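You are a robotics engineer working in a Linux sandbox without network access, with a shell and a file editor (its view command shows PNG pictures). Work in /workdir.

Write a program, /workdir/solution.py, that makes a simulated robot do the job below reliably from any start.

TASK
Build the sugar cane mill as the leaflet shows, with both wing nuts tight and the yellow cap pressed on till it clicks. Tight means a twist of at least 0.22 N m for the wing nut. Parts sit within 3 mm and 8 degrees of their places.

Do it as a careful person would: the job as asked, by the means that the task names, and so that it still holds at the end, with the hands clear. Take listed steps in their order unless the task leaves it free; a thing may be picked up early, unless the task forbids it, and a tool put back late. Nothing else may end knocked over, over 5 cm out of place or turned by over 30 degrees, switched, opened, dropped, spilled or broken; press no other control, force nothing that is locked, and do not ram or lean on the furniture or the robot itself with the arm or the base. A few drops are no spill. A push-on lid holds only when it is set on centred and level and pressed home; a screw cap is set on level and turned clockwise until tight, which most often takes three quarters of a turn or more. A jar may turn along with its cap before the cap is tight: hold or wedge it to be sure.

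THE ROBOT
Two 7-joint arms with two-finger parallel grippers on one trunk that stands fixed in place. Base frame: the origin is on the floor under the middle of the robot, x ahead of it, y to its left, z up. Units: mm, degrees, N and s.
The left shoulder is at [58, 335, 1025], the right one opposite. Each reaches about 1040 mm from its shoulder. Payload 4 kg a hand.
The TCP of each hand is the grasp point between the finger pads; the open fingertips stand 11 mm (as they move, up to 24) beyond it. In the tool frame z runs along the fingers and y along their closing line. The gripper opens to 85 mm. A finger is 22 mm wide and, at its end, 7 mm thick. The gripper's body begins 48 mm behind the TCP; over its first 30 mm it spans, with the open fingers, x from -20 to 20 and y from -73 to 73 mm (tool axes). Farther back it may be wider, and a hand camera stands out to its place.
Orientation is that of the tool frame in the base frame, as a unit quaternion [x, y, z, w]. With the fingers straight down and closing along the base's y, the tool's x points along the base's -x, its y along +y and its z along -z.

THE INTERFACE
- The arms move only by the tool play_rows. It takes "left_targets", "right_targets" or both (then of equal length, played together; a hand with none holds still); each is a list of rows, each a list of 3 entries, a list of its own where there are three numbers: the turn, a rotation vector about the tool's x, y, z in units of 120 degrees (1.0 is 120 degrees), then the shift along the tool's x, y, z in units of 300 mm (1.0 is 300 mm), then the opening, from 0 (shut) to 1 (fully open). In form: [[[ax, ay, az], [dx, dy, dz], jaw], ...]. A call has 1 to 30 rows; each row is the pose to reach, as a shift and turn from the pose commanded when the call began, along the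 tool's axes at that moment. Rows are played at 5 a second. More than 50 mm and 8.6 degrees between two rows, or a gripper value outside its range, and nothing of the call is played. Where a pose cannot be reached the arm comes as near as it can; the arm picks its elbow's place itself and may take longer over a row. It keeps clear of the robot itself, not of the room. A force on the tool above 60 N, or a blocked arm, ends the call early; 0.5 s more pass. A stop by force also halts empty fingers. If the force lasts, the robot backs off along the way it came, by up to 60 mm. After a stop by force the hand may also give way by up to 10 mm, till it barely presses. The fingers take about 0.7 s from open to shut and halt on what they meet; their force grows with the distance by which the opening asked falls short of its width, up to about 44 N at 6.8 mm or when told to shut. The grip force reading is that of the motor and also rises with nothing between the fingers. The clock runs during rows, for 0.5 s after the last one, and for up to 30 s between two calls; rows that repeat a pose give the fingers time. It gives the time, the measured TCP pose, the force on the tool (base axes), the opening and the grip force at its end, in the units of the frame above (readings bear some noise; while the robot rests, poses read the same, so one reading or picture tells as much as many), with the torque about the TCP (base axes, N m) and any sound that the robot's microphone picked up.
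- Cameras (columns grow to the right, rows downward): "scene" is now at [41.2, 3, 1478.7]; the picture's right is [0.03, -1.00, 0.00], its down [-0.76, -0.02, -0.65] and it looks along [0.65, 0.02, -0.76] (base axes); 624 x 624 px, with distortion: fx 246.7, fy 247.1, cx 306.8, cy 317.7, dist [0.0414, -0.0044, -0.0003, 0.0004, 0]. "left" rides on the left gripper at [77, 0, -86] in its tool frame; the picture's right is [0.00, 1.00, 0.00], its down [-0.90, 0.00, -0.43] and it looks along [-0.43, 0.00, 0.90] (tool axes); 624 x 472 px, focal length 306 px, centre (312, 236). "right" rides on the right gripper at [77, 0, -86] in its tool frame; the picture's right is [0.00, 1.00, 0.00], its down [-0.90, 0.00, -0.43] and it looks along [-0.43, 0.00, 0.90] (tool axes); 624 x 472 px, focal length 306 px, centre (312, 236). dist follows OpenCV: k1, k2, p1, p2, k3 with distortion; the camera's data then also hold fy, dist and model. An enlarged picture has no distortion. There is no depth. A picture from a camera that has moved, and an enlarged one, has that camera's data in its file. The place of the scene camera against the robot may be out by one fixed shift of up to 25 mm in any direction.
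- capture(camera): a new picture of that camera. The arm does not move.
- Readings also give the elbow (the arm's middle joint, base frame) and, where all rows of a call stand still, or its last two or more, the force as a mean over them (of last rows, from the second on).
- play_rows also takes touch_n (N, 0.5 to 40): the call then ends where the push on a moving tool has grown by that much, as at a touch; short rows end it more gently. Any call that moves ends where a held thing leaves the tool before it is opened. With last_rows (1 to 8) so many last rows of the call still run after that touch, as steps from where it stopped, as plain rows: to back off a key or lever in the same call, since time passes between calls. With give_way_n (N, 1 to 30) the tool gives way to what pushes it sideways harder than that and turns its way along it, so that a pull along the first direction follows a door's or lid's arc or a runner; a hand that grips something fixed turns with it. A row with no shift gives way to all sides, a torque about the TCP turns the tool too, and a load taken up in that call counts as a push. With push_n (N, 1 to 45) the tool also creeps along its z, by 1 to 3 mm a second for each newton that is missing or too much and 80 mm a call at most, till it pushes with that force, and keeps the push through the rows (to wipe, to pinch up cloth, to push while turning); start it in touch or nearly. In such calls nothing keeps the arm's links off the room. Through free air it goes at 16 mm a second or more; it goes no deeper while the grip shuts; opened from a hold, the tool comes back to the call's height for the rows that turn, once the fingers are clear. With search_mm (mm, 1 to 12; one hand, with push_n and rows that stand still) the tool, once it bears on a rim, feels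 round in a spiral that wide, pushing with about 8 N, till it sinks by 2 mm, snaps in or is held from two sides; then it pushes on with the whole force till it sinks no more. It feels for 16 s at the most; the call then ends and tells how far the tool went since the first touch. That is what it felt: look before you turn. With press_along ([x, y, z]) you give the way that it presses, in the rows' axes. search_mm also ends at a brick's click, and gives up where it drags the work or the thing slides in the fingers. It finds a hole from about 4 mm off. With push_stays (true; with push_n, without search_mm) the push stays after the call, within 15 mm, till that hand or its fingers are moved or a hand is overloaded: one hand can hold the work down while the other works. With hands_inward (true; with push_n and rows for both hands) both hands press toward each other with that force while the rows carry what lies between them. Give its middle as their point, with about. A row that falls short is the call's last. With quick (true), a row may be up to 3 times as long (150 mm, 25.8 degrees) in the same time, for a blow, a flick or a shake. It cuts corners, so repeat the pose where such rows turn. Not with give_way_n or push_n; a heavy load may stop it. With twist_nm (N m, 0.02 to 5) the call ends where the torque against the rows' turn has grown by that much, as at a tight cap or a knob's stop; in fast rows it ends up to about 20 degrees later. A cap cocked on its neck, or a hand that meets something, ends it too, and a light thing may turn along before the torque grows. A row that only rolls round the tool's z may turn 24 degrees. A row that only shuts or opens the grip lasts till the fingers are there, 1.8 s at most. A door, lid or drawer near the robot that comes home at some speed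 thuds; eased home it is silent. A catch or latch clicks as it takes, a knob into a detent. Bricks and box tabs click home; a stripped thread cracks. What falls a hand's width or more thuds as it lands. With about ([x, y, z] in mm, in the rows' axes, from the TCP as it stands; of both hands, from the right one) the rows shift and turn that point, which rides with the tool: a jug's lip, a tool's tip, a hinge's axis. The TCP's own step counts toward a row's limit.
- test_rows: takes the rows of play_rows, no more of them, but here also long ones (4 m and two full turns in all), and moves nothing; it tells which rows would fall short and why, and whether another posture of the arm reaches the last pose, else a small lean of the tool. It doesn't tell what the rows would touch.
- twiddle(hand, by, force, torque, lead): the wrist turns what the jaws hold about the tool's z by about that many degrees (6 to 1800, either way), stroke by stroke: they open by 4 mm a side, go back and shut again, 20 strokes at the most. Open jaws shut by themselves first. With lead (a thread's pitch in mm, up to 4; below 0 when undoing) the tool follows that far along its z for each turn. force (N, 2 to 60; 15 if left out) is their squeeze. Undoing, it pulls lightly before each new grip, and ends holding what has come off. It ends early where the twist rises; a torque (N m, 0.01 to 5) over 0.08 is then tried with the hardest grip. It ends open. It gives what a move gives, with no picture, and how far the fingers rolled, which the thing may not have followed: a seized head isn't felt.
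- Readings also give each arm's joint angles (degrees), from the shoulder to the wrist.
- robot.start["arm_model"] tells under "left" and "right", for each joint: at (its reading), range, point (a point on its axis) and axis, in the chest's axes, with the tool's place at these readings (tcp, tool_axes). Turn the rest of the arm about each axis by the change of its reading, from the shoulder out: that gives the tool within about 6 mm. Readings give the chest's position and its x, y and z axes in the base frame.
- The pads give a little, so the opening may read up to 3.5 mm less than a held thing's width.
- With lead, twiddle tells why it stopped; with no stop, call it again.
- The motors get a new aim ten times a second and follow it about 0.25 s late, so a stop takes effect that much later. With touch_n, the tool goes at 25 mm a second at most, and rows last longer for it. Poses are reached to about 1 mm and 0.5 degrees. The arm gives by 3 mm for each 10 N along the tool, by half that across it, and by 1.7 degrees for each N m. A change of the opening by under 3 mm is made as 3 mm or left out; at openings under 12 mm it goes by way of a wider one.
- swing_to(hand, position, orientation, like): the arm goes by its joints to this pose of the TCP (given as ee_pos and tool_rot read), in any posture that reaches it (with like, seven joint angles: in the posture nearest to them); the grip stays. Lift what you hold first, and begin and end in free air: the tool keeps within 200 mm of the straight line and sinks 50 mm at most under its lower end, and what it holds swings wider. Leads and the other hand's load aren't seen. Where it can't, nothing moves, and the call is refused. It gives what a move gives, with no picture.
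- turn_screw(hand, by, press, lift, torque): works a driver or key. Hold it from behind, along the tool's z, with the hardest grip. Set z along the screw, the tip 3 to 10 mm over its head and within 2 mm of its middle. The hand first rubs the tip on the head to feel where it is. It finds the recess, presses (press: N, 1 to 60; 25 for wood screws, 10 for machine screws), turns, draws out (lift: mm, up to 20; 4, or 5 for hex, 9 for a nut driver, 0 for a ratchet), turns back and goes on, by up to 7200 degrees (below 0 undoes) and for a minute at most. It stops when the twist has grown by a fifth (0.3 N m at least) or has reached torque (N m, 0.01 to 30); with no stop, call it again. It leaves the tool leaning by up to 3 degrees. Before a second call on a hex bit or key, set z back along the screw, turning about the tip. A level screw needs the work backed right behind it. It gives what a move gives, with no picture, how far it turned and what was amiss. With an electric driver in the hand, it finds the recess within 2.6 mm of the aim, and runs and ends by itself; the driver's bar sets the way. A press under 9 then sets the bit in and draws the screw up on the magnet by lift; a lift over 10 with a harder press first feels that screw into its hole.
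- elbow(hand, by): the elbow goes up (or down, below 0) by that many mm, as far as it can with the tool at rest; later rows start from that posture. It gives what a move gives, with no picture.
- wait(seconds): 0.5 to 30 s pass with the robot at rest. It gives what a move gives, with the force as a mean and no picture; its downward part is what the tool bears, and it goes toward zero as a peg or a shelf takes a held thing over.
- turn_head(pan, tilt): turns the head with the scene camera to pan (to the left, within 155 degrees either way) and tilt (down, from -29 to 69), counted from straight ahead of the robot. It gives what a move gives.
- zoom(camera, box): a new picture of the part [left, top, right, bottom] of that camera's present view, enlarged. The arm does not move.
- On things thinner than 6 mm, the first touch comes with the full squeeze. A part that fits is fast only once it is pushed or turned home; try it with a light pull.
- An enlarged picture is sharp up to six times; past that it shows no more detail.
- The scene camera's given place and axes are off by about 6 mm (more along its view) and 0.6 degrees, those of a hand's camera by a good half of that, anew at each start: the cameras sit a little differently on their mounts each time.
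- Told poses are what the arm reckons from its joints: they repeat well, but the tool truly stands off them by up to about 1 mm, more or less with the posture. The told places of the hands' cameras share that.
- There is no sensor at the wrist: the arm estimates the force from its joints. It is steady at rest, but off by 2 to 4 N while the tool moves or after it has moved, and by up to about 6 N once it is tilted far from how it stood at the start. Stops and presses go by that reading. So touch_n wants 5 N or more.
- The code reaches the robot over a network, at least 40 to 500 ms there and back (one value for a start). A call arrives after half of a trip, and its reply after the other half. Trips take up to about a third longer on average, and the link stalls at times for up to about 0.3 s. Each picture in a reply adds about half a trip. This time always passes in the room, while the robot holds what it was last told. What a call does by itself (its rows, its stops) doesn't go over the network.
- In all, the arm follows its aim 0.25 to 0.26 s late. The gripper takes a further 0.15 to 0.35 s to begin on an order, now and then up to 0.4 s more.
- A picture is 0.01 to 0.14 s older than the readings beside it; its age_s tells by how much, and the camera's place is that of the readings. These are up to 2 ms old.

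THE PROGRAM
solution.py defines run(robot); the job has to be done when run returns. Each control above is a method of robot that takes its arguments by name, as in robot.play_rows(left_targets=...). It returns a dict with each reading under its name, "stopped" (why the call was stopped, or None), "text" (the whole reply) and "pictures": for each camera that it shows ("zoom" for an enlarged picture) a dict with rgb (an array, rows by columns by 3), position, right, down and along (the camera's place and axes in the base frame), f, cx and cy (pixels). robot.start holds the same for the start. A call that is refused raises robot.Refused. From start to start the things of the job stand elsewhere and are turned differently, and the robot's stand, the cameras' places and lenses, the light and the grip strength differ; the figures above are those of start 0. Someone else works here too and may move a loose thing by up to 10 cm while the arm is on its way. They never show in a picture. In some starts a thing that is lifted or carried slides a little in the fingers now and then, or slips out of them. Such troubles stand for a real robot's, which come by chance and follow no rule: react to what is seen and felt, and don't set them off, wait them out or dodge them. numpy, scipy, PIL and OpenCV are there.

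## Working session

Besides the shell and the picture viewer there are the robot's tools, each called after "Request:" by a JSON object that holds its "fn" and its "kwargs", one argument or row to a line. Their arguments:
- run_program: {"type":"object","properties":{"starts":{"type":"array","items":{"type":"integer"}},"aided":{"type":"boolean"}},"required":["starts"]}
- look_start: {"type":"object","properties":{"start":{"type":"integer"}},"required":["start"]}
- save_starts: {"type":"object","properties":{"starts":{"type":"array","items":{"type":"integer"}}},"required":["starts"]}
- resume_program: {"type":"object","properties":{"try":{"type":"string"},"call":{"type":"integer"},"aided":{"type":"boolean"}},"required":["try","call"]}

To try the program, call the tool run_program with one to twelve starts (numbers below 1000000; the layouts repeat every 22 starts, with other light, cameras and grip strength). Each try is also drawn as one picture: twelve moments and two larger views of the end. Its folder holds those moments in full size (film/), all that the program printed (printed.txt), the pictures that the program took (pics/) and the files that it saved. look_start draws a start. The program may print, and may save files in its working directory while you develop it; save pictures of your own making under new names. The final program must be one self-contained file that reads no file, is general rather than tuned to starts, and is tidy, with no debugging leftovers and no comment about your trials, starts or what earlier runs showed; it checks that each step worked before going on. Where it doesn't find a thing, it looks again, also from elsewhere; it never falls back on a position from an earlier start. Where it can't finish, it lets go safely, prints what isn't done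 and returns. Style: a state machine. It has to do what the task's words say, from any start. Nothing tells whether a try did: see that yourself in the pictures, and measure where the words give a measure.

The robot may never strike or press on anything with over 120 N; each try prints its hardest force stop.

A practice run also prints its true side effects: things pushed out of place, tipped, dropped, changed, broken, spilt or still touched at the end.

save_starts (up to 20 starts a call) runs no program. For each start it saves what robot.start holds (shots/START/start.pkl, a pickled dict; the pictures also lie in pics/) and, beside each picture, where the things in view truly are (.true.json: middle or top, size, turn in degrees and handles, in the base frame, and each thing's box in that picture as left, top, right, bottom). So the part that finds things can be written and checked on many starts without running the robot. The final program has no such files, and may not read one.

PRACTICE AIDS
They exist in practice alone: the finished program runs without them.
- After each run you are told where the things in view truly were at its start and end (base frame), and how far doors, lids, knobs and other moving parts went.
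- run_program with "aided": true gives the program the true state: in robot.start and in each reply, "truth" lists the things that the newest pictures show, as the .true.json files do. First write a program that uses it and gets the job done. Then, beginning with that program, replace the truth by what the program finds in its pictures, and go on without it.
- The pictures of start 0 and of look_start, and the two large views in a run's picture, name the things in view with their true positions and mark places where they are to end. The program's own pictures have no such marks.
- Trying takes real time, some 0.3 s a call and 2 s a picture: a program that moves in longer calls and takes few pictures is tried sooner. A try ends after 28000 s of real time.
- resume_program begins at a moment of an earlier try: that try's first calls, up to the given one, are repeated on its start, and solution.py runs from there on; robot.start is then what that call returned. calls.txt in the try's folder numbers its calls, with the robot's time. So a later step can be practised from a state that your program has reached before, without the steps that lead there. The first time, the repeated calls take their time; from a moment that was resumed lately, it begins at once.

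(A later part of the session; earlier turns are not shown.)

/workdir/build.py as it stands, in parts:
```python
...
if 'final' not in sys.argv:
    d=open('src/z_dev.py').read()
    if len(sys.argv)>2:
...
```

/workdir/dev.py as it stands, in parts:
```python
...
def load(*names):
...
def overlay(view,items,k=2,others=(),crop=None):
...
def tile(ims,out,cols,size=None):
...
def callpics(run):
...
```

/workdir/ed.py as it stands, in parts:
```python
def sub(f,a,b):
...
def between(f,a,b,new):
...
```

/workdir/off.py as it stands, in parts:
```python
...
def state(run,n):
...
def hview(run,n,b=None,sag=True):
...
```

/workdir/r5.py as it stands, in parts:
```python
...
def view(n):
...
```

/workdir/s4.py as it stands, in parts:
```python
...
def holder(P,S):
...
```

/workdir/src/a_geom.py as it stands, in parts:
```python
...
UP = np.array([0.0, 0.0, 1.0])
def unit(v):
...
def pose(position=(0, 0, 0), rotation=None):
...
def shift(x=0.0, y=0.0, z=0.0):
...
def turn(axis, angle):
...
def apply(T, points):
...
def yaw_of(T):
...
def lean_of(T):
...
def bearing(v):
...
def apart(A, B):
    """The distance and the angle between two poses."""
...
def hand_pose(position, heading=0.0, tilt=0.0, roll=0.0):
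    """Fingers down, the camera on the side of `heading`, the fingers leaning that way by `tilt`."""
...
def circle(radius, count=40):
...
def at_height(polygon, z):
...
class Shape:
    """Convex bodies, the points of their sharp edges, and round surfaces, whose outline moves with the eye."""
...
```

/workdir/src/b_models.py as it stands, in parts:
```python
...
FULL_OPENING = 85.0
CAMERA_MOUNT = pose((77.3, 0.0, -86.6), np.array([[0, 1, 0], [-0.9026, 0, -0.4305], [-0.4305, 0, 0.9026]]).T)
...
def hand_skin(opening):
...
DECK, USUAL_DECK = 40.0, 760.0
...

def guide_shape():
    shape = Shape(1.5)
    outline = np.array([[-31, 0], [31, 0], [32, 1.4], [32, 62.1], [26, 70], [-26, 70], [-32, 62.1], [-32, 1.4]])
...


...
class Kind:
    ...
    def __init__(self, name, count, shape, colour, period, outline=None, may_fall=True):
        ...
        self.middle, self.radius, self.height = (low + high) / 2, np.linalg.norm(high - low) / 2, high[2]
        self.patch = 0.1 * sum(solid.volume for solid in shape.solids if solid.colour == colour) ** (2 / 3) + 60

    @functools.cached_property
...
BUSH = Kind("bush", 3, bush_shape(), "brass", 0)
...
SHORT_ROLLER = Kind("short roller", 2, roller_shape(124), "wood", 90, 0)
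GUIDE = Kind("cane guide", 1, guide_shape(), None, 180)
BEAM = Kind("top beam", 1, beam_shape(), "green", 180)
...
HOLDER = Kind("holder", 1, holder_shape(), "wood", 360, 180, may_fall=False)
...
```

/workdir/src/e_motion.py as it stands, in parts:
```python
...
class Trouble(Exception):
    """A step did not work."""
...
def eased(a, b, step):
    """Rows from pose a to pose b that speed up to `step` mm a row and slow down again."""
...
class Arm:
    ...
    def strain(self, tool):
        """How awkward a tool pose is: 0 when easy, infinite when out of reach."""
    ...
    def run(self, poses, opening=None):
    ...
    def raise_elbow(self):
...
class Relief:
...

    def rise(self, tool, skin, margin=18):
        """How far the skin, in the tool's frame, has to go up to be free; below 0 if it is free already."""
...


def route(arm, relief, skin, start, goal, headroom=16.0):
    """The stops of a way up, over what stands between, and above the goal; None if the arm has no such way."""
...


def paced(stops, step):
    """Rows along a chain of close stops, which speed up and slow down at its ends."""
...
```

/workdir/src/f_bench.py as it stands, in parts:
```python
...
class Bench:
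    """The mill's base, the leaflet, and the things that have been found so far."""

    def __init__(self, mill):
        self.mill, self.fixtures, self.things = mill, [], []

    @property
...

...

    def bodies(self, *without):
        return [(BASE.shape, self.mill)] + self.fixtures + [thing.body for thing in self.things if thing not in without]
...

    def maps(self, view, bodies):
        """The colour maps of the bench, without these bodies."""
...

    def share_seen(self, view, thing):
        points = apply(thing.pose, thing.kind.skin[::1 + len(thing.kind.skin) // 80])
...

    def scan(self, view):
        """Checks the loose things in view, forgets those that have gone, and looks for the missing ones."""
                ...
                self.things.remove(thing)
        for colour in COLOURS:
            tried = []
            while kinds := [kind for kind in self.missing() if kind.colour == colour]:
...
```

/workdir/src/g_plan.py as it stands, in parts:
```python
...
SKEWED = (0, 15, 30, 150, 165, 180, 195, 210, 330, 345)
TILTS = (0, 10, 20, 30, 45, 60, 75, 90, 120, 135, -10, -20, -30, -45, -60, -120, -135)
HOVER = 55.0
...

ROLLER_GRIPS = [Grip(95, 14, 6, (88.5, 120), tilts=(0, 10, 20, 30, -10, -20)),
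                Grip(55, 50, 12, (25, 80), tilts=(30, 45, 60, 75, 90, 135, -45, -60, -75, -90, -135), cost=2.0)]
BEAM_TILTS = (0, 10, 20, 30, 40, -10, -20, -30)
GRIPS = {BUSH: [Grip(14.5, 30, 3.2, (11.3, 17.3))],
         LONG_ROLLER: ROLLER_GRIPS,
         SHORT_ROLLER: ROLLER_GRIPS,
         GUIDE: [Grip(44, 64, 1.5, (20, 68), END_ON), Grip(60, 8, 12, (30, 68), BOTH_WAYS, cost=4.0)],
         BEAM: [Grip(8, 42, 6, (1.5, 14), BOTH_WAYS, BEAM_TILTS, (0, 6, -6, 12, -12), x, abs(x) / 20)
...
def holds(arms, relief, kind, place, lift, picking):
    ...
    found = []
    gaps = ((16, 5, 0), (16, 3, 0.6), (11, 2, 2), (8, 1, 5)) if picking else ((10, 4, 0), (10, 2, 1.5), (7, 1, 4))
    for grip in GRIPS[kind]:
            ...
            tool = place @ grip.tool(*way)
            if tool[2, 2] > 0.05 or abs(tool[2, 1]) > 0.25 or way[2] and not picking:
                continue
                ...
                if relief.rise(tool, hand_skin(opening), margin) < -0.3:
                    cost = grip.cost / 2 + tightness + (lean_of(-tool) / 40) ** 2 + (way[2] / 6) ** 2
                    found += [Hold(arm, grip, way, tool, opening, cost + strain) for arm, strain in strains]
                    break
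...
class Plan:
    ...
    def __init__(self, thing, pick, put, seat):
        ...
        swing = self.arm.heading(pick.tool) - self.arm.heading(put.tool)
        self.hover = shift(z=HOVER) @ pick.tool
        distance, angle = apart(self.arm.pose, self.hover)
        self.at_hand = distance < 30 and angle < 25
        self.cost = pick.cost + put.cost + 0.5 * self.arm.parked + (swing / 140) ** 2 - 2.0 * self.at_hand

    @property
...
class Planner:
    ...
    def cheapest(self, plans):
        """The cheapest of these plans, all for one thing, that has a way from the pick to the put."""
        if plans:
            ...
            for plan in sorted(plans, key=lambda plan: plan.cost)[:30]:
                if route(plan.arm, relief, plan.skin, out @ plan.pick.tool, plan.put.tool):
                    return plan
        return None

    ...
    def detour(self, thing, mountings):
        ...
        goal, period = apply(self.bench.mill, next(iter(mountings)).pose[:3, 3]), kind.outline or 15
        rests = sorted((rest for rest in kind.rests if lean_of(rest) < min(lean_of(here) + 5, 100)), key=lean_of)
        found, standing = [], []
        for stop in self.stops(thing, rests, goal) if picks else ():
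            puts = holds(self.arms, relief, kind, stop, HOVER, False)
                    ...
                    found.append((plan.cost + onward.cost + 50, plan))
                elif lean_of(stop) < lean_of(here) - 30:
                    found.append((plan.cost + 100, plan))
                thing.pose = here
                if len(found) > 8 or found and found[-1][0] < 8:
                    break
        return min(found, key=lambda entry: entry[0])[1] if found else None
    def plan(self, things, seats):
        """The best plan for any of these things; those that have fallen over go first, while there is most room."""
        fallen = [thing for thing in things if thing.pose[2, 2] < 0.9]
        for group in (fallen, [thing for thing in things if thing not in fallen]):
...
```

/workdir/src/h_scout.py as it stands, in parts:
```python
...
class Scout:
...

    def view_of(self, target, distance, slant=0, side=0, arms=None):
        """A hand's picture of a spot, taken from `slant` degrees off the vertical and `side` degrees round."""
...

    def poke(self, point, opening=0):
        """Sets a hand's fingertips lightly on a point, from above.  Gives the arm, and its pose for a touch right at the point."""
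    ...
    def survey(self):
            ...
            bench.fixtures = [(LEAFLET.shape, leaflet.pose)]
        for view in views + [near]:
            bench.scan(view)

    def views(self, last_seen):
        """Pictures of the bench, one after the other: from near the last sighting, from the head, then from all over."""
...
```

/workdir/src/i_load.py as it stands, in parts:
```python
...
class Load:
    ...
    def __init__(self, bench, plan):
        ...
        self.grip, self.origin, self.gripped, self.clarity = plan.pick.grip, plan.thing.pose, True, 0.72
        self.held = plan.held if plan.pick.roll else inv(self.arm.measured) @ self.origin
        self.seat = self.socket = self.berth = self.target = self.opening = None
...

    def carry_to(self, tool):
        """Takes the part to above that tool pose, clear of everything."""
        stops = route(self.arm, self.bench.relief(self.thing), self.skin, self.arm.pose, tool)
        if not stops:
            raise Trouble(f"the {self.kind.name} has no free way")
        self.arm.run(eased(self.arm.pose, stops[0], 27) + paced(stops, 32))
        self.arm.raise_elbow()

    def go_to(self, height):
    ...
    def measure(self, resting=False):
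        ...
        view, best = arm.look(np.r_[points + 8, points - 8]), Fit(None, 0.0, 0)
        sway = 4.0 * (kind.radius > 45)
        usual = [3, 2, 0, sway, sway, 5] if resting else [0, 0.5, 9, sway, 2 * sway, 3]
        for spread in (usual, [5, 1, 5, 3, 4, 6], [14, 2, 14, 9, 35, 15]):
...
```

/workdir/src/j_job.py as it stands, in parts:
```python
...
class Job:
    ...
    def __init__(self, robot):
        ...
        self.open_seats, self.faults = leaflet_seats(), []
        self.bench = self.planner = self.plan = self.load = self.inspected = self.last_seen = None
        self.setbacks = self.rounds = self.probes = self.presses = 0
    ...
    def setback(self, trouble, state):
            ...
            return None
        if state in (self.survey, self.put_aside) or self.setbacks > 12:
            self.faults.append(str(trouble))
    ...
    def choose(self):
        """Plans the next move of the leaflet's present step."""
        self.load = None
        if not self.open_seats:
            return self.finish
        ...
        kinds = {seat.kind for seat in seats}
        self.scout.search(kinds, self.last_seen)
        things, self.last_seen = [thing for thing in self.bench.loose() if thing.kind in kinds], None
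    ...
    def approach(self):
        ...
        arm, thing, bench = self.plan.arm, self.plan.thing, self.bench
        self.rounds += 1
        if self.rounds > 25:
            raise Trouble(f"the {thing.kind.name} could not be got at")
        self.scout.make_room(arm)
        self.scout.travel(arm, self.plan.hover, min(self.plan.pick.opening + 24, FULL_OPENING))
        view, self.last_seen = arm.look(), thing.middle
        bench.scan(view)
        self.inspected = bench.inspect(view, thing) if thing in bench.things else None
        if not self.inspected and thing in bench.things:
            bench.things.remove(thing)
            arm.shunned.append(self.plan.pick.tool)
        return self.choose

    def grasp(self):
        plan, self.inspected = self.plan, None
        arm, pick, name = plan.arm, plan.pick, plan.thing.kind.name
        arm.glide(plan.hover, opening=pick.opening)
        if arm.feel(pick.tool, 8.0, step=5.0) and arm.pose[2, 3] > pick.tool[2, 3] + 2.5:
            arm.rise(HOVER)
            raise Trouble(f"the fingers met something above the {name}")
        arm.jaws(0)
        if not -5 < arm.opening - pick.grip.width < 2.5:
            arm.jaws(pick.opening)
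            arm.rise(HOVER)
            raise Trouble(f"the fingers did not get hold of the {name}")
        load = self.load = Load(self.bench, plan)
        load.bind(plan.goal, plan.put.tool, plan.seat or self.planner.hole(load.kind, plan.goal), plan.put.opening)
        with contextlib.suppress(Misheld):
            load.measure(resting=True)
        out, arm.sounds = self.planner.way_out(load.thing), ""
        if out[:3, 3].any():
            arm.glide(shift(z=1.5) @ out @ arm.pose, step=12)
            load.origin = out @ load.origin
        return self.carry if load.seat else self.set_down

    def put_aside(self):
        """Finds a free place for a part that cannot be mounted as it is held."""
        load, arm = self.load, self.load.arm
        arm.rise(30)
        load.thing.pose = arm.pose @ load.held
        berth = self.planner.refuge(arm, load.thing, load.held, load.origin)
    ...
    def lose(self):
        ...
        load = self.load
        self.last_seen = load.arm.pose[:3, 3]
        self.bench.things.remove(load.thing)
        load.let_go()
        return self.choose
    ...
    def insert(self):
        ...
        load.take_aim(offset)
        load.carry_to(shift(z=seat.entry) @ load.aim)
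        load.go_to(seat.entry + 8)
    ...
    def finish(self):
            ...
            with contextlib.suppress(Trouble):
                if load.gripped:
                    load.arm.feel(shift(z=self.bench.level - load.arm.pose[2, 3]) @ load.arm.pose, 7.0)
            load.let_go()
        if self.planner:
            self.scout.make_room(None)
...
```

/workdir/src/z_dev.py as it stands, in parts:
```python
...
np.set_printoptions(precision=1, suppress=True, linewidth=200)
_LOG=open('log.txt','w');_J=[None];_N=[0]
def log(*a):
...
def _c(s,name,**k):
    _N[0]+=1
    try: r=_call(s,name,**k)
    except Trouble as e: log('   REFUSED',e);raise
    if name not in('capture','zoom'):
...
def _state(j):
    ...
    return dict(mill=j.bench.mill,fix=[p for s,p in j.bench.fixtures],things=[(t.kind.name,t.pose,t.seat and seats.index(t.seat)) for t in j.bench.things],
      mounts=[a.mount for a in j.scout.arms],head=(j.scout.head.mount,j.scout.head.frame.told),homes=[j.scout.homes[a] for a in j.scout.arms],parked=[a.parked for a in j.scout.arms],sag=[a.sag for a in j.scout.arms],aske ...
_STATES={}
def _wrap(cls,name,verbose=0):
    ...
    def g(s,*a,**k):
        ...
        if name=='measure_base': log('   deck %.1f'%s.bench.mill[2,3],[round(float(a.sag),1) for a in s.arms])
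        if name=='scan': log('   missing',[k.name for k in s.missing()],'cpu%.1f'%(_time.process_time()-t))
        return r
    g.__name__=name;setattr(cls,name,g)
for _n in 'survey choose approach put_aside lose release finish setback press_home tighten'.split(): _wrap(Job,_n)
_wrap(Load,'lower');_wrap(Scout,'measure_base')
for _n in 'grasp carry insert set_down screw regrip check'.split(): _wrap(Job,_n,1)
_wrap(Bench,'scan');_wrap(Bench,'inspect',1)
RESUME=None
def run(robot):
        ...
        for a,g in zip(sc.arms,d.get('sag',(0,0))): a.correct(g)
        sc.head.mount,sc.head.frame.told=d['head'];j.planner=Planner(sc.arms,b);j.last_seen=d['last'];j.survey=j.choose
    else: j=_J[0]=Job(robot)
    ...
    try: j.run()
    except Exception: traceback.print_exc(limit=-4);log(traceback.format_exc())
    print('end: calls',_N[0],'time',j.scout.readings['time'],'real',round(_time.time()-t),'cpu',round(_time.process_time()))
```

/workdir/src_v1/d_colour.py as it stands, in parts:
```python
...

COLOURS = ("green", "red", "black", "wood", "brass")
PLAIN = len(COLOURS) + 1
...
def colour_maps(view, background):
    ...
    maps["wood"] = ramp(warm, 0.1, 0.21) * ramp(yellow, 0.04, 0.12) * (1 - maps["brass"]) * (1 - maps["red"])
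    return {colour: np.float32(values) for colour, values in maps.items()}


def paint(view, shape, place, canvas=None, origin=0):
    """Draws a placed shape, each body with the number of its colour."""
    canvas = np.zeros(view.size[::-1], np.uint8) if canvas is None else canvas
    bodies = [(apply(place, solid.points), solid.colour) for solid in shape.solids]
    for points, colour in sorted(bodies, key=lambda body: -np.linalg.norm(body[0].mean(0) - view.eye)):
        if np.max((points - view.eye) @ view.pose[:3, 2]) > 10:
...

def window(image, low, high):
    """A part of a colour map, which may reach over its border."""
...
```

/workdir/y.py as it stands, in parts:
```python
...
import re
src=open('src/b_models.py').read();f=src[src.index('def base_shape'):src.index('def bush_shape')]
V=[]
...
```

View /tmp/a.png

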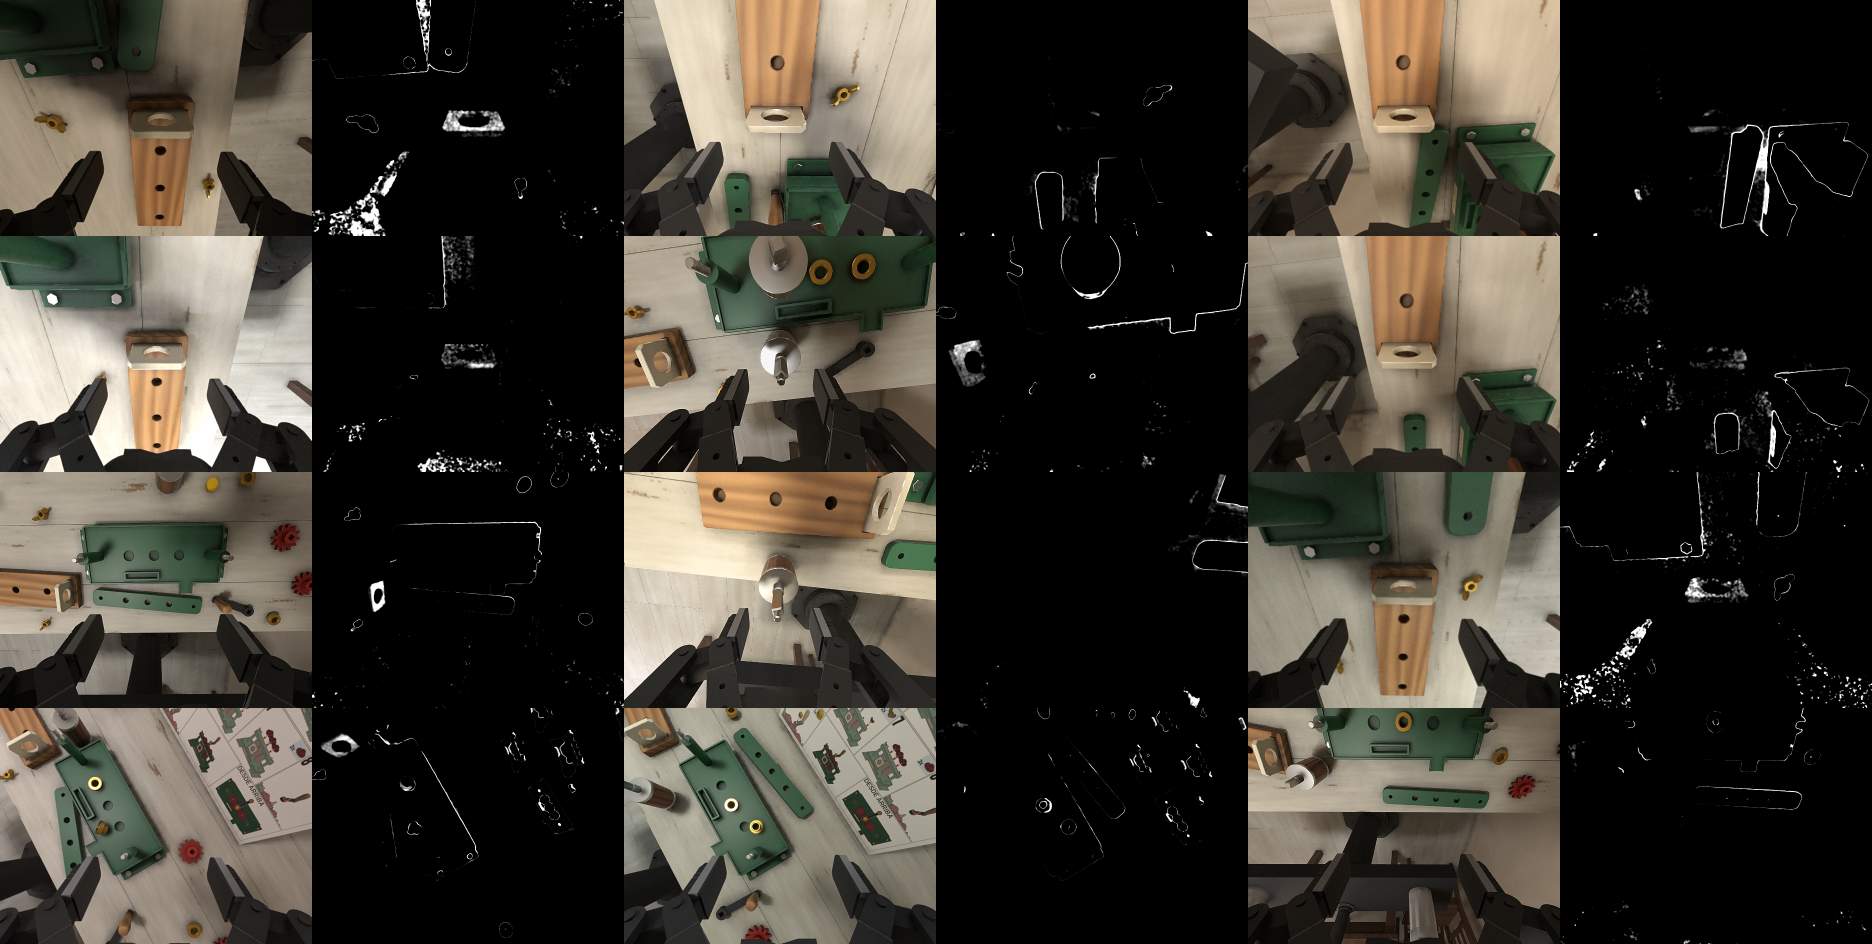

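```bash
cd /workdir && cp -r src src_v2 && cat > e4.py <<'E'
from ed import *
# models
sub('b_models.py','''def guide_shape():
    shape = Shape(1.5)''','''def guide_shape():
    shape = Shape(1.5, "pale")''')
sub('b_models.py','guide_shape(), None, 180)','guide_shape(), "pale", 180)')
sub('b_models.py','''        self.patch = 0.1 * sum(solid.volume for solid in shape.solids if solid.colour == colour) ** (2 / 3) + 60
''','''        coloured = [solid for solid in shape.solids if solid.colour == colour]
        self.patch = 0.1 * sum(solid.volume for solid in coloured) ** (2 / 3) + 60
        self.centre = np.average([solid.centre for solid in coloured], 0, [solid.volume for solid in coloured])
''')
# colours
sub('d_colour.py','"wood", "brass")','"wood", "brass", "pale")')
sub('d_colour.py','''    return {colour: np.float32(values)''','''    maps["pale"] = ramp(red, -1.0, -0.6) * (1 - np.max(list(maps.values()), 0))
    maps["dark"] = ramp(-red, 0.15, 0.4)
    return {colour: np.float32(values)''')
sub('d_colour.py','''def paint(view, shape, place, canvas=None, origin=0):
    """Draws a placed shape, each body with the number of its colour."""
    canvas = np.zeros(view.size[::-1], np.uint8) if canvas is None else canvas
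    bodies = [(apply(place, solid.points), solid.colour) for solid in shape.solids]
''','''def paint(view, shape, place, canvas, origin=0, colours=None):
    """Draws a placed shape, or its bodies of some colours, each body with the number of its colour."""
    bodies = [(apply(place, solid.points), solid.colour) for solid in shape.solids if not colours or solid.colour in colours]
''')
sub('d_colour.py','''def window(image''','''def cover(view, bodies, margin, colours=None):
    """The pixels that these bodies cover, and those within `margin` pixels of them."""
    canvas = np.zeros(view.size[::-1], np.uint8)
    for shape, place in bodies:
        paint(view, shape, place, canvas, colours=colours)
    return widened(canvas, margin) if margin > 0 else ~widened(canvas == 0, -margin)


def window(image''')
open('src/d_colour.py','a').write('''

def crossing(views, pixels):
    """The point nearest to the rays of these pixels, one in each view, and how far the rays miss it."""
    rays = [unit(view.ground(pixel, view.eye[2] - 100) - view.eye) for view, pixel in zip(views, pixels)]
    across = [np.eye(3) - np.outer(ray, ray) for ray in rays]
    point = np.linalg.solve(sum(across) + 1e-9 * np.eye(3), sum(flat @ view.eye for flat, view in zip(across, views)))
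    return point, max(np.linalg.norm(flat @ (point - view.eye)) for flat, view in zip(across, views))


def outline_matches(views, maps, kind, point):
    """The poses in which the kind's coloured outline, round this point, fits two views best; it may lie in any way at all."""
    def matched(place):
        slid = [slide(view, colours, kind, place, 0.25 * kind.radius) for view, colours in zip(views, maps)]
        centre, _ = crossing(views, [view.project(apply(there, kind.centre)) for view, (_, there) in zip(views, slid)])
        return sum(score for score, _ in slid), pose(centre - apply(place, kind.centre)) @ place

    def improved(best, step=12.0):
        while kind.radius * step > 250:
            frame = pose(apply(best[1], kind.centre))
            turned = (moved(best[1], frame, sign * step * axis) for axis in np.eye(6)[3:] for sign in (1, -1))
            best, step = max(best, *map(matched, turned), key=lambda entry: entry[0]), 0.6 * step
        return best

    turns = [turn("z", 137.5 * k) @ turn("y", np.degrees(np.arccos(1 - k / 40))) @ turn("z", spin)
             for k in range(81) for spin in range(0, kind.outline or 1, 30)]
    found = sorted((matched(pose(point - apply(turned, kind.centre)) @ turned) for turned in turns), key=lambda entry: -entry[0])
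    return [(improved(entry) if kind.outline > 90 else entry)[1] for entry in found[:32]]


def fit_freely(views, kind, guesses, others, reach=4.0):
    """The best fit near any of these poses.  One that lies nearly as the kind rests on a level is taken to do so."""
    def near(place, spread):
        return locate(views, kind.shape, place, spread, place @ pose(kind.middle), others)

    points = kind.hull.points - kind.middle
    swings = np.array([min(240 * reach / np.linalg.norm(np.delete(points, axis, 1), axis=1).max(), 16) for axis in range(3)])
    swings[2] *= bool(kind.period)
    fits = sorted((near(place, np.r_[reach, reach, reach, swings]) for place in guesses), key=lambda fit: -fit.evidence)
    swings = np.r_[swings[:2] / 2, 45 if kind.period and not kind.outline else swings[2] / 2]
    best = max((near(fit.pose, np.r_[2.5, 2.5, 2.5, swings]) for fit in fits[:4]), key=lambda fit: fit.evidence)
    frame = pose(apply(best.pose, kind.middle))
    spins = range(0, 360, kind.outline) if kind.outline else [-bearing(best.pose[2, :3]) + half for half in (0, 180)]
    up = max((best.pose[:3, :3] @ (rest @ turn("z", spin))[2, :3] for rest in kind.rests for spin in spins), key=lambda up: up[2])
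    if up[2] > 0.985:
        level = moved(best.pose, frame, np.r_[0, 0, 0, np.degrees(np.cross(up, UP))])
        level = locate(views, kind.shape, level, [2, 2, 2, 0, 0, 4], frame, others)
        return level if level.score > best.score - 0.03 else best
    return best
''')
# bench
sub('f_bench.py','''    """The mill's base, the leaflet, and the things that have been found so far."""

    def __init__(self, mill):
        self.mill, self.fixtures, self.things = mill, [], []
''','''    """The mill's base, the leaflet, the things that have been found so far, and those that have gone since."""

    def __init__(self, mill):
        self.mill, self.fixtures, self.things, self.lost = mill, [], [], []
''')
sub('f_bench.py','''    def bodies(self, *without):''','''    def forget(self, thing):
        self.things.remove(thing)
        self.lost.append(thing)

    def astray(self, thing):
        """Whether a thing has fallen over, or onto something."""
        return lean_of(thing.pose) > 4 or thing.pose[2, 3] > self.level + 10

    def bodies(self, *without):''')
between('f_bench.py','    def maps(self, view, bodies):','    def share_seen','''    def maps(self, view, bodies, on_top=False):
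        """The colour maps of the bench, without these bodies; `on_top` keeps what lies on them and is of another colour."""
        margin = 2.5 * view.scale(view.ground(view.size / 2, self.level))
        covered, table = cover(view, bodies + view.blockers, margin), self.holds(view.ground(view.pixels, self.level))
        maps = colour_maps(view, table & ~covered)
        unseen = ~(table | self.holds(view.ground(view.pixels, self.level + 40))) | cover(view, view.blockers + self.fixtures, margin)
        hidden = {colour: cover(view, bodies, margin, [colour]) if on_top else covered for colour in COLOURS}
        hidden["pale"] |= ~cover(view, bodies, -margin, ["green", "wood"]) | cover(view, bodies, margin, [None])
        if on_top:
            hidden["wood"] &= ~cover(view, [holder.body for holder in self.loose(HOLDER)], margin) | (maps["dark"] < 0.5)
        return {colour: np.where(unseen | hidden[colour], np.float32(UNSEEN), maps[colour]) for colour in COLOURS}

''')
between('f_bench.py','    def scan(self, view):','        for colour in COLOURS:\n            tried','''    def review(self, view):
        """Checks the things that stand in view, and forgets those that have gone."""
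        maps = self.maps(view, self.bodies(*self.loose()))
        for thing in self.loose():
            if not self.astray(thing) and self.share_seen(view, thing) > 0.6 and not self.confirm(view, maps, thing):
                self.forget(thing)

    def scan(self, view):
        """Looks for the missing things on the bench's top, and for the guide in the holder."""
        self.review(view)
''')
open('src/f_bench.py','a').write('''
    def spots(self, views, maps, kind):
        """Where patches of a kind's colour in two views meet: the point and those views' numbers, the largest patches first."""
        patches = [(k, pixel, area) for k, view in enumerate(views)
                   for pixel, area in blobs(view, maps[k][kind.colour], self.level + DECK, 0.6 * kind.patch)[:5]]
        pairs = [(min(a[2], b[2]) * np.linalg.norm(views[a[0]].eye - views[b[0]].eye), a, b)
                 for a, b in itertools.combinations(patches, 2) if a[0] != b[0]]
        found = []
        for _, (i, first, _), (j, second, _) in sorted(pairs, key=lambda pair: -pair[0]):
            point, miss = crossing([views[i], views[j]], [first, second])
            if (miss < 2 + 0.15 * kind.radius and -10 < point[2] - self.level < 220 and self.holds(point)
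                    and all(np.linalg.norm(point - other) > 0.6 * kind.radius for other, _ in found)):
                found.append((point, (i, j)))
        return found[:3]

    def admit(self, fits):
        """Takes the best of these (kind, fit) pairs as a thing, if it is good enough."""
        kind, fit = max(fits, key=lambda entry: entry[1].evidence, default=(None, None))
        if fit and fit.score > 0.6 and fit.evidence > 80:
            self.things.append(Thing(kind, fit.pose))
            return self.things[-1]
        return None

    def trace(self, views, kinds, guess=None):
        """Looks in several views for one thing of these kinds, all of one colour, wherever and however it has fallen."""
        others = self.bodies()
        maps = [self.maps(view, others, on_top=True) for view in views]
        fits = [] if guess is None else [(kind, fit_freely(views, kind, [guess], others)) for kind in kinds]
        for point, pair in self.spots(views, maps, min(kinds, key=lambda kind: kind.patch)):
            for kind in kinds if guess is None or np.linalg.norm(point - apply(guess, kinds[0].centre)) < 30 else ():
                guesses = outline_matches([views[k] for k in pair], [maps[k] for k in pair], kind, point)
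                fits.append((kind, fit_freely(views, kind, guesses, others)))
        return self.admit(fits)

    def sweep(self, views, lost):
        """Looks by its edges alone for a thing that shows no colour of its own: under its last place, or flat on the bench near it."""
        kind, others = lost.kind, self.bodies()
        guesses = [shift(z=-drop) @ lost.pose for drop in np.arange(0, lost.middle[2] - self.level, 10)]
        fits = [self.fit(views[0], kind, pose([*lost.middle[:2] + (x, y), self.level]) @ turn("z", angle) @ rest, others, 40)
                for rest in (kind.rests if kind is GUIDE else ()) for angle in range(0, 360, 45)
                for x in (-80, 0, 80) for y in (-80, 0, 80)]
        guesses += [fit.pose for fit in sorted(fits, key=lambda fit: -fit.evidence)[:6]]
        return self.admit([(kind, fit_freely(views, kind, guesses, others, 8.0))])
''')
E
python e4.py && cat > g2.py <<'E'
from off import *
import time
print([(k.name,[round(lean_of(r)) for r in k.rests]) for k in PARTS])
ims=[]
for run,n0,kinds in(('022_start6',34,[BUSH]),('022_start11',56,[BUSH]),('022_start14',52,[BUSH])):
    P=callpics(run);ns=[n for n in P if n>n0][:2];b=state(run,n0+1)
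    vs=[hview(run,n,b) for n in ns];t=time.time()
    maps=[b.maps(v,b.bodies(),True) for v in vs];print(run,b.spots(vs,maps,BUSH))
    th=b.trace(vs,kinds);print(th and (th.middle,lean_of(th.pose)),time.time()-t)
    if th: ims+=[overlay(v,[th.body],5,crop=40) for v in vs]
tile(ims,'/tmp/a.png',6,(250,250))
E
python g2.py
```

```text
[('bush', [0, 90, 64, 180]), ('long roller', [0, 90]), ('short roller', [0, 90, 180]), ('cane guide', [0, 90, 90, 180]), ('top beam', [0, 90, 180]), ('wing nut', [0, 90, 90, 90, 90, 131, 180]), ('gear', [0, 90, 180]), ('crank', [0, 86, 86]), ('cap', [0, 90, 180])]
022_start6 [(array([ 640.69, -261.07,  769.73]), (0, 1))]
(array([ 640.27, -260.73,  760.43]), np.float64(0.0001427641273038609)) 22.783875703811646
022_start11 [(array([ 608.98, -102.99,  774.23]), (0, 1))]
(array([ 609.76, -103.41,  773.39]), np.float64(63.504143861871164)) 22.76811146736145
022_start14 [(array([662.  , -79.18, 764.83]), (0, 1))]
(array([661.85, -79.01, 769.34]), np.float64(179.99935699903915)) 22.922746658325195
```

```bash
cd /workdir && cat > e5.py <<'E'
from ed import *
# routes
between('e_motion.py','def route(arm','def paced','''def routes(arm, relief, skin, start, goal, margin=18):
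    """The arm's ways up, over or round what stands between, and to above the goal; each is a list of close stops."""
    way = (goal - start)[:3, 3] * [1, 1, 0]
    swing = max(abs(arm.heading(goal) - arm.heading(start)), apart(start, goal)[1])
    shares = np.linspace(0, 1, int(max(np.linalg.norm(way) / (0.6 * margin), swing / 4)) + 2)
    bulges = (0, 0.2, -0.2, 0.4, -0.4) if np.linalg.norm(way) > 100 else (0,)
    for blend, bulge in [(arm.blend, bulge) for bulge in bulges] + [(arm.blend_joints, 0)]:
        tools = [pose(bulge * np.sin(np.pi * share) * np.cross(UP, way)) @ blend(start, goal, share) for share in shares[1:-1]]
        tools = [start] + tools + [goal]
        rises = np.array([max(relief.rise(tool, skin, margin) + 0.9 * margin, 0) for tool in tools])
        for i, j in itertools.combinations(range(len(shares)), 2):
            rises[i:j + 1] = np.maximum(rises[i:j + 1], np.linspace(rises[i], rises[j], j - i + 1))
        stops = [shift(z=rise) @ tool for tool, rise in zip(tools, rises)]
        reached = [np.isfinite(arm.strain(tool)) for tool in stops]
        if rises[0] < 5 and reached[-1]:
            reached = reached[reached.index(True):] if np.isinf(arm.strain(start)) else reached[1:]
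        if rises.max() < 400 and all(reached) and (not bulge or all(relief.over_bench(tool) for tool in stops)):
            yield stops


def route(arm, relief, skin, start, goal):
    """The plainest way, or None if there is none."""
    return next(routes(arm, relief, skin, start, goal), None)


def effort(arm, stops):
    """A way is better the lower, the shorter and the less awkward it is."""
    length = sum(math.dist(a[:3, 3], b[:3, 3]) for a, b in zip(stops, stops[1:]))
    return np.mean([stop[2, 3] + 6 * min(arm.strain(stop), 20) for stop in stops]) + 0.2 * length


''')
sub('e_motion.py','''    def rise(self, tool, skin, margin=18):''','''    def over_bench(self, tool):
        return abs(apply(self.back, tool[:3, 3])[0] - 20) < 170

    def rise(self, tool, skin, margin=18):''')
sub('i_load.py','''    def carry_to(self, tool):
        """Takes the part to above that tool pose, clear of everything."""
        stops = route(self.arm, self.bench.relief(self.thing), self.skin, self.arm.pose, tool)
        if not stops:
            raise Trouble(f"the {self.kind.name} has no free way")
        self.arm.run(eased(self.arm.pose, stops[0], 27) + paced(stops, 32))
        self.arm.raise_elbow()
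''','''    def carry_to(self, tool, margin=18):
        """Takes the part to above that tool pose, that far clear of everything, and no higher than it must."""
        arm = self.arm
        stops = min(routes(arm, self.bench.relief(self.thing), self.skin, arm.pose, tool, margin),
                    key=lambda stops: effort(arm, stops), default=None)
        if not stops:
            raise Trouble(f"the {self.kind.name} has no free way")
        arm.run(eased(arm.pose, stops[0], 27) + paced(stops, 14 + margin))
        arm.raise_elbow()
''')
sub('i_load.py','''        self.held = plan.held if''','''        self.fallen = bench.astray(self.thing)
        self.held = plan.held if''')
sub('i_load.py','''        sway = 4.0 * (kind.radius > 45)
        usual = [3, 2, 0, sway, sway, 5] if resting''','''        sway = 4.0 * (kind.radius > 45 or self.fallen)
        usual = [3, 2, 2 * self.fallen, sway, sway, 5] if resting''')
sub('j_job.py','load.carry_to(shift(z=seat.entry) @ load.aim)','load.carry_to(shift(z=seat.entry + 8) @ load.aim, margin=8)')
# grips
sub('g_plan.py','TILTS = (0, 10, 20, 30, 45, 60, 75, 90, 120, 135, -10, -20, -30, -45, -60, -120, -135)',
 '''TILTS = (0, 10, 20, 30, 45, 60, 75, 90, 120, 135, 150, 180, -10, -20, -30, -45, -60, -90, -120, -135, -150)
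SIDEWAYS = (45, 60, 75, 90, 105, 120, 135, -45, -60, -75, -90, -105, -120, -135)''')
between('g_plan.py','ROLLER_GRIPS = [','BEAM_TILTS','''ROLLER_GRIPS = [Grip(95, 14, 6, (88.5, 120), tilts=(0, 10, 20, 30, -10, -20)),
                Grip(55, 50, 12, (25, 80), tilts=(30,) + SIDEWAYS, cost=2.0),
                Grip(72, 50, 9, (25, 90), tilts=(30,) + SIDEWAYS, cost=4.0),
                Grip(32, 50, 9, (15, 80), tilts=SIDEWAYS, cost=6.0, mounts=False),
                Grip(98, 14, 10, (88.5, 120), tilts=SIDEWAYS, cost=14.0, mounts=False),
                Grip(6, 14, 10, (-20, 13.7), tilts=SIDEWAYS, cost=20.0, mounts=False)]
''')
sub('g_plan.py','GRIPS = {BUSH: [Grip(14.5, 30, 3.2, (11.3, 17.3))],','GRIPS = {BUSH: [Grip(14.5, 30, 3.2, (11.3, 17.3)), Grip(14.5, 30, 7, (2, 17.3), tilts=SIDEWAYS, cost=-1.0, mounts=False)],')
sub('g_plan.py','abs(tool[2, 1]) > 0.25 or way[2] and not picking','abs(tool[2, 1]) > (0.52 if picking else 0.25) or way[2] and not picking')
sub('g_plan.py','+ (way[2] / 6) ** 2\n','+ (way[2] / 6) ** 2 + 20 * tool[2, 1] ** 2\n')
sub('g_plan.py','((16, 5, 0), (16, 3, 0.6), (11, 2, 2), (8, 1, 5)) if picking','((16, 5, 0), (16, 3, 0.6), (11, 2, 2), (8, 1, 5), (6, 0, 12)) if picking')
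sub('g_plan.py','''        self.hover = shift(z=HOVER) @ pick.tool
        distance, angle = apart(self.arm.pose, self.hover)
        self.at_hand = distance < 30 and angle < 25
        self.cost = pick.cost + put.cost + 0.5 * self.arm.parked + (swing / 140) ** 2 - 2.0 * self.at_hand
''','''        self.hover = shift(z=HOVER) @ pick.tool
        distance, angle = apart(self.arm.pose, self.hover)
        self.at_hand = distance < 30 and angle < 25
        self.cost = pick.cost + put.cost + 0.5 * self.arm.parked + (swing / 140) ** 2 - 2.0 * self.at_hand
''')
sub('g_plan.py','''                if route(plan.arm, relief, plan.skin, out @ plan.pick.tool, plan.put.tool):
                    return plan
''','''                if stops := route(plan.arm, relief, plan.skin, out @ plan.pick.tool, plan.put.tool):
                    plan.cost += (np.mean(stops, 0)[2, 3] - plan.put.tool[2, 3]) / 40
                    return plan
''')
sub('g_plan.py','"""The cheapest of these plans, all for one thing, that has a way from the pick to the put."""','"""The cheapest of these plans, all for one thing, that has a way from the pick to the put; a high way adds to its cost."""')
sub('g_plan.py','''        rests = sorted((rest for rest in kind.rests if lean_of(rest) < min(lean_of(here) + 5, 100)), key=lean_of)
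        found, standing = [], []
''','''        cramped = relief.rise(here, kind.skin, 28) > 1
        rests = sorted((rest for rest in kind.rests if lean_of(rest) < lean_of(here) + 5 + 90 * cramped), key=lean_of)
        found, standing = [], []
''')
sub('g_plan.py','''                elif lean_of(stop) < lean_of(here) - 30:
                    found.append((plan.cost + 100, plan))
                thing.pose = here
                if len(found) > 8 or found and found[-1][0] < 8:
''','''                elif lean_of(stop) < lean_of(here) - 30 or cramped:
                    found.append((plan.cost + 100 + lean_of(stop), plan))
                thing.pose = here
                if sum(cost < 100 for cost, _ in found) > 8 or found and found[-1][0] < 10:
''')
sub('g_plan.py','fallen = [thing for thing in things if thing.pose[2, 2] < 0.9]','fallen = [thing for thing in things if self.bench.astray(thing)]')
sub('g_plan.py','those that have fallen over go first','those that have fallen go first')
# scout
between('h_scout.py','    def view_of(self','    def poke','''    def overlook(self, target, distance, slant=0, side=0, arms=None):
        """Takes a hand to where its camera sees a spot from `slant` degrees off the vertical and `side` degrees round."""
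        relief, choices = self.bench.relief(roaming=30), []
        for arm, heading, tilt, farther in itertools.product(arms or self.arms, range(-90, 91, 30), range(-10, 61, 10), (0, 40, 90, 150)):
            tool = hand_pose((0, 0, 0), yaw_of(self.bench.mill) + heading, tilt)
            camera = tool @ CAMERA_MOUNT
            sight = camera[:3, :3] @ unit(np.array([0, -0.27, 1]))
            tool = pose(target - (distance + farther) * sight - camera[:3, 3]) @ tool
            cost = ((np.degrees(np.arccos(-sight[2])) - slant) / 15) ** 2 + ((heading - side) / 40) ** 2
            cost += arm.strain(tool) + 0.5 * arm.parked + farther / 60
            if np.isfinite(cost) and relief.rise(tool, hand_skin(85)) < -15:
                choices.append((cost, arm, tool))
        for _, arm, tool in sorted(choices, key=lambda choice: choice[0])[:6]:
            if route(arm, relief, hand_skin(85), arm.pose, tool):
                with contextlib.suppress(Trouble):
                    self.make_room(arm)
                    self.travel(arm, tool, FULL_OPENING)
                    return arm
        return None

    def view_of(self, *where, **how):
        arm = self.overlook(*where, **how)
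        return arm and arm.look()

    def sweeping(self, target, distance):
        """Takes one hand to straight above a spot, then to either side of that; gives the arm at each stop."""
        if arm := self.overlook(target, distance):
            yield arm
            above, relief = arm.pose, self.bench.relief(roaming=30)
            base = 0.4 * np.linalg.norm(apply(above, CAMERA_MOUNT[:3, 3]) - target)
            for way in (above[:3, 1], -above[:3, 1]):
                for tool in (pose(share * base * way + rise * UP) @ above for share in (1, 0.6) for rise in (0, 40, 90)):
                    if np.isfinite(arm.strain(tool)) and relief.rise(tool, hand_skin(85)) < -15:
                        with contextlib.suppress(Trouble):
                            self.travel(arm, tool)
                            yield arm
                        break

''')
sub('h_scout.py','''        for view in views + [near]:
            bench.scan(view)
''','''        for view in views + [near]:
            bench.scan(view)
        bench.lost.clear()
''')
between('h_scout.py','    def views(self, last_seen)',None,'''    def examine(self, thing):
        """Looks closely, from three places, at a thing that has fallen.  Gives what it turns out to be; None if unclear."""
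        bench, radius, views = self.bench, thing.kind.radius, []
        for arm in self.sweeping(thing.middle, 140 + 1.5 * radius):
            if not views:
                bench.review(arm.look())
            views.append(arm.look(thing.middle + at_height(circle(radius + 65, 8), 0)))
        bench.forget(thing)
        if found := views and bench.trace(views, ROLLERS if thing.kind in ROLLERS else [thing.kind], thing.pose):
            bench.lost.remove(thing)
        return found or None

    def take_in(self, views, kinds):
        """Looks for missing things in the newest picture, and for those of these kinds in the last three together."""
        self.bench.scan(views[-1])
        for kind in set(kinds) & set(self.bench.missing()) if len(views) > 1 else ():
            self.bench.trace(views[-3:], [kind])

    def look_for(self, lost):
        """Looks round the place where a thing was last seen."""
        bench, views = self.bench, []
        for arm in self.sweeping(np.r_[lost.middle[:2], bench.level + DECK], 280):
            views.append(arm.look())
            self.take_in(views, [lost.kind])
            if lost.kind not in bench.missing():
                return
        if views:
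            bench.sweep(views, lost)

    def tour(self):
        """Pictures of the whole bench, one after the other: from the head, then from all over."""
        self.make_room(None)
        yield from self.halves()
        spots = ((0, 0), (120, 0), (100, 300), (0, 400), (-130, 150), (-130, -150), (0, -400), (100, -300))
        for slant, side in ((10, 0), (35, 0), (30, 70), (30, -70)):
            yield from filter(None, (self.view_of(apply(self.bench.mill, [*spot, -DECK]), 380, slant, side) for spot in spots))

    def search(self, kinds):
        """Looks all round until none of these kinds is missing any more."""
        views, tour = [], self.tour()
        while set(kinds) & set(self.bench.missing()) and (view := next(tour, None)):
            views = views[-2:] + [view]
            self.take_in(views, kinds)
''')
# job
sub('j_job.py','self.bench = self.planner = self.plan = self.load = self.inspected = self.last_seen = None','self.bench = self.planner = self.plan = self.load = self.inspected = None')
sub('j_job.py','or self.setbacks > 12:','or self.setbacks > 12 or self.rounds > 30:')
between('j_job.py','        self.scout.search(kinds, self.last_seen)','    def grasp(self)','''        self.rounds += 1
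        if self.rounds > 30:
            raise Trouble(f"the {seats[0].kind.name} could not be got at")
        if bench.lost:
            return self.recover
        if not any(map(bench.loose, kinds)):
            self.scout.search(kinds)
        things = [thing for thing in bench.loose() if thing.kind in kinds]
        if self.inspected in things and (plan := self.planner.plan([self.inspected], seats)):
            self.plan = plan
            return self.grasp
        self.plan = self.planner.plan(things, seats)
        if self.plan:
            return self.examine if bench.astray(self.plan.thing) else self.approach
        for thing in things:
            bench.forget(thing)
        self.setbacks += 3
        raise Trouble(f"no {seats[0].kind.name} was found where a hand can take it")

    def recover(self):
        """Looks for the things that are no longer where they were."""
        gone, self.bench.lost = self.bench.lost, []
        for thing in gone:
            if thing.kind in self.bench.missing():
                self.scout.look_for(thing)
        self.bench.lost.clear()
        return self.choose

    def approach(self):
        """Goes above the part and looks whether it is still there, and how it stands."""
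        arm, thing, bench = self.plan.arm, self.plan.thing, self.bench
        self.scout.make_room(arm)
        self.scout.travel(arm, self.plan.hover, min(self.plan.pick.opening + 24, FULL_OPENING))
        view = arm.look()
        bench.scan(view)
        self.inspected = bench.inspect(view, thing) if thing in bench.things else None
        if not self.inspected and thing in bench.things:
            bench.forget(thing)
            arm.shunned.append(self.plan.pick.tool)
        if self.inspected and bench.astray(self.inspected):
            self.inspected = None
        return self.choose

    def examine(self):
        self.inspected = self.scout.examine(self.plan.thing)
        return self.choose

''')
sub('j_job.py','''        self.load = None
        if not self.open_seats:''','''        self.load, bench = None, self.bench
        if not self.open_seats:''')
sub('j_job.py','''        arm.glide(plan.hover, opening=pick.opening)
''','''        if plan.at_hand:
            arm.glide(plan.hover, opening=pick.opening)
        else:
            self.scout.make_room(arm)
            self.scout.travel(arm, plan.hover, pick.opening)
''')
sub('j_job.py','''        self.last_seen = load.arm.pose[:3, 3]
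        self.bench.things.remove(load.thing)
''','''        if load.gripped:
            load.thing.pose = load.arm.pose @ load.held
        self.bench.forget(load.thing)
''')
# dev
sub('z_dev.py',',last=j.last_seen,',',lost=[(t.kind.name,t.pose) for t in j.bench.lost],')
sub('z_dev.py',";j.last_seen=d['last'];",";b.lost=[Thing([q for q in PARTS+(HOLDER,) if q.name==n][0],p) for n,p in d.get('lost',[])];")
sub('z_dev.py',"'survey choose approach put_aside","'survey choose approach examine recover put_aside")
sub('z_dev.py',"    _N[0]+=1\n","    _N[0]+=1\n    if _N[0]>_LIMIT: raise KeyboardInterrupt\n")
sub('z_dev.py',"_LOG=open(","_LIMIT=1300;_LOG=open(")
sub('z_dev.py',"except Exception: traceback","except (Exception,KeyboardInterrupt): traceback")
sub('z_dev.py',"        if name=='scan':","        if name=='admit': log('   admit',[(q.name,round(f.score,2),f.count) for q,f in a[0]],r and (r.middle,round(lean_of(r.pose))))\n        if name=='forget': log('   forgot',a[0].kind.name,a[0].middle)\n        if name=='scan':")
sub('z_dev.py',"_wrap(Bench,'scan');","_wrap(Bench,'scan');_wrap(Bench,'admit');_wrap(Bench,'forget');")
E
python e5.py && python build.py && cat p1.py | head -40
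```

```text
2486 lines
from sv import *
load('f_bench','g_plan')
import time
def layout(k):
    s=pickle.load(open(f'shots/{k}/start.pkl','rb'));truth={}
    for f in glob.glob(f'shots/{k}/pics/*.true.json'):
        for t in json.load(open(f))['things']: truth[(t['name'],tuple(t['centre']))]=t
    v=View(s['pictures']['scene']);g=v.ground(v.pixels,740);r=np.hypot(g[...,0],g[...,1]);near=(r<1000)&(r>400)&(g[...,0]>100)
    cal=pickle.load(open('cal.pkl','rb'));c=[m for d,(m,_) in cal.items() if d.endswith(f'start{k}')]
    if c: b=c[0]
    else:
        maps={c:m*near for c,m in colour_maps(v,near).items()}
        b=max([m for p,a in blobs(v,maps['green'],760,4000)[:4] for m in match(v,maps,BASE,np.eye(4),p,760,90)],key=lambda r:r[0])[1]
        if abs(wrap(yaw_of(b)-bearing(b[:3,3])))>90: b=slide(v,maps,BASE,spun(BASE,b,180),30)[1]
        # remove the camera's shift by the gears
        gs=[t['centre'] for t in truth.values() if 'gear' in t['name']];bl=[v.ground(p,728) for p,a in blobs(v,maps['red'],728,800)]
        off=[min((np.array(q)-x for x in bl),key=np.linalg.norm) for q in gs];off=np.median([o for o in off if np.linalg.norm(o)<50],0)
        b=shift(640,round((b[1,3]+off[1]+10)/50)*50-10,760.5)@turn('z',45*round(yaw_of(b)/45))
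    B=Bench(shift(*b[:2,3],760.5)@turn('z',yaw_of(b)));B.fixtures=[(LEAFLET.shape,B.mill@shift(235,0,-DECK))]
    for d,l in pickle.load(open('leaf.pkl','rb')).items():
        if d.endswith(f'start{k}'): B.fixtures=[(LEAFLET.shape,shift(z=-3.7)@l)]
    for t in truth.values():
        kd,p=true_pose(t);B.things.append(Thing(kd,p))
    if HOLDER in B.missing():
        g=B.loose(GUIDE)[0].pose;B.things.append(Thing(HOLDER,shift(*g[:2,3],720)@turn('z',wrap(yaw_of(g)-yaw_of(b),180)+yaw_of(b)-90)@shift(-110)))
    return B,[Arm(None,h,s) for h in('left','right')]
if __name__=='__main__':
  for k in map(int,sys.argv[1:]):
    t0=time.time();B,arms=layout(k);P=Planner(arms,B);seats=leaflet_seats();out=[]
    while seats:
        now=[s for s in seats if s.step==seats[0].step];th=[t for t in B.loose() if t.kind in[s.kind for s in now]]
        p=P.plan(th,now)
        if p and not p.seat: out.append(f'[{p.arm.side[0]}{p.pick.tilt},{p.pick.grip.width} ({p.cost:.0f})->{apply(inv(B.mill),p.goal[:3,3])[:2].round()}]');p.thing.pose=p.goal;continue
        if p: out.append(f"{p.thing.kind.name.split()[-1][:3]}:{p.arm.side[0]}{p.pick.tilt}{'r%d'%p.pick.roll if p.pick.roll else ''}"+(f'({p.cost:.0f})' if p.cost>4 else ''));t,s=p.thing,p.seat
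        else:
            s=now[0];t=([t for t in th if t.kind is s.kind]or[Thing(s.kind,np.eye(4))])[0];out.append(f'FAIL-{s.kind.name}{t.middle.round() if t in th else "?"}p{len(P.picks(t))}')
            if t not in B.things: B.things.append(t)
        t.seat=s;t.pose=B.mill@s.pose;seats.remove(s)
    print(k,B.mill[:2,3].round(),' '.join(out),round(time.time()-t0))
```

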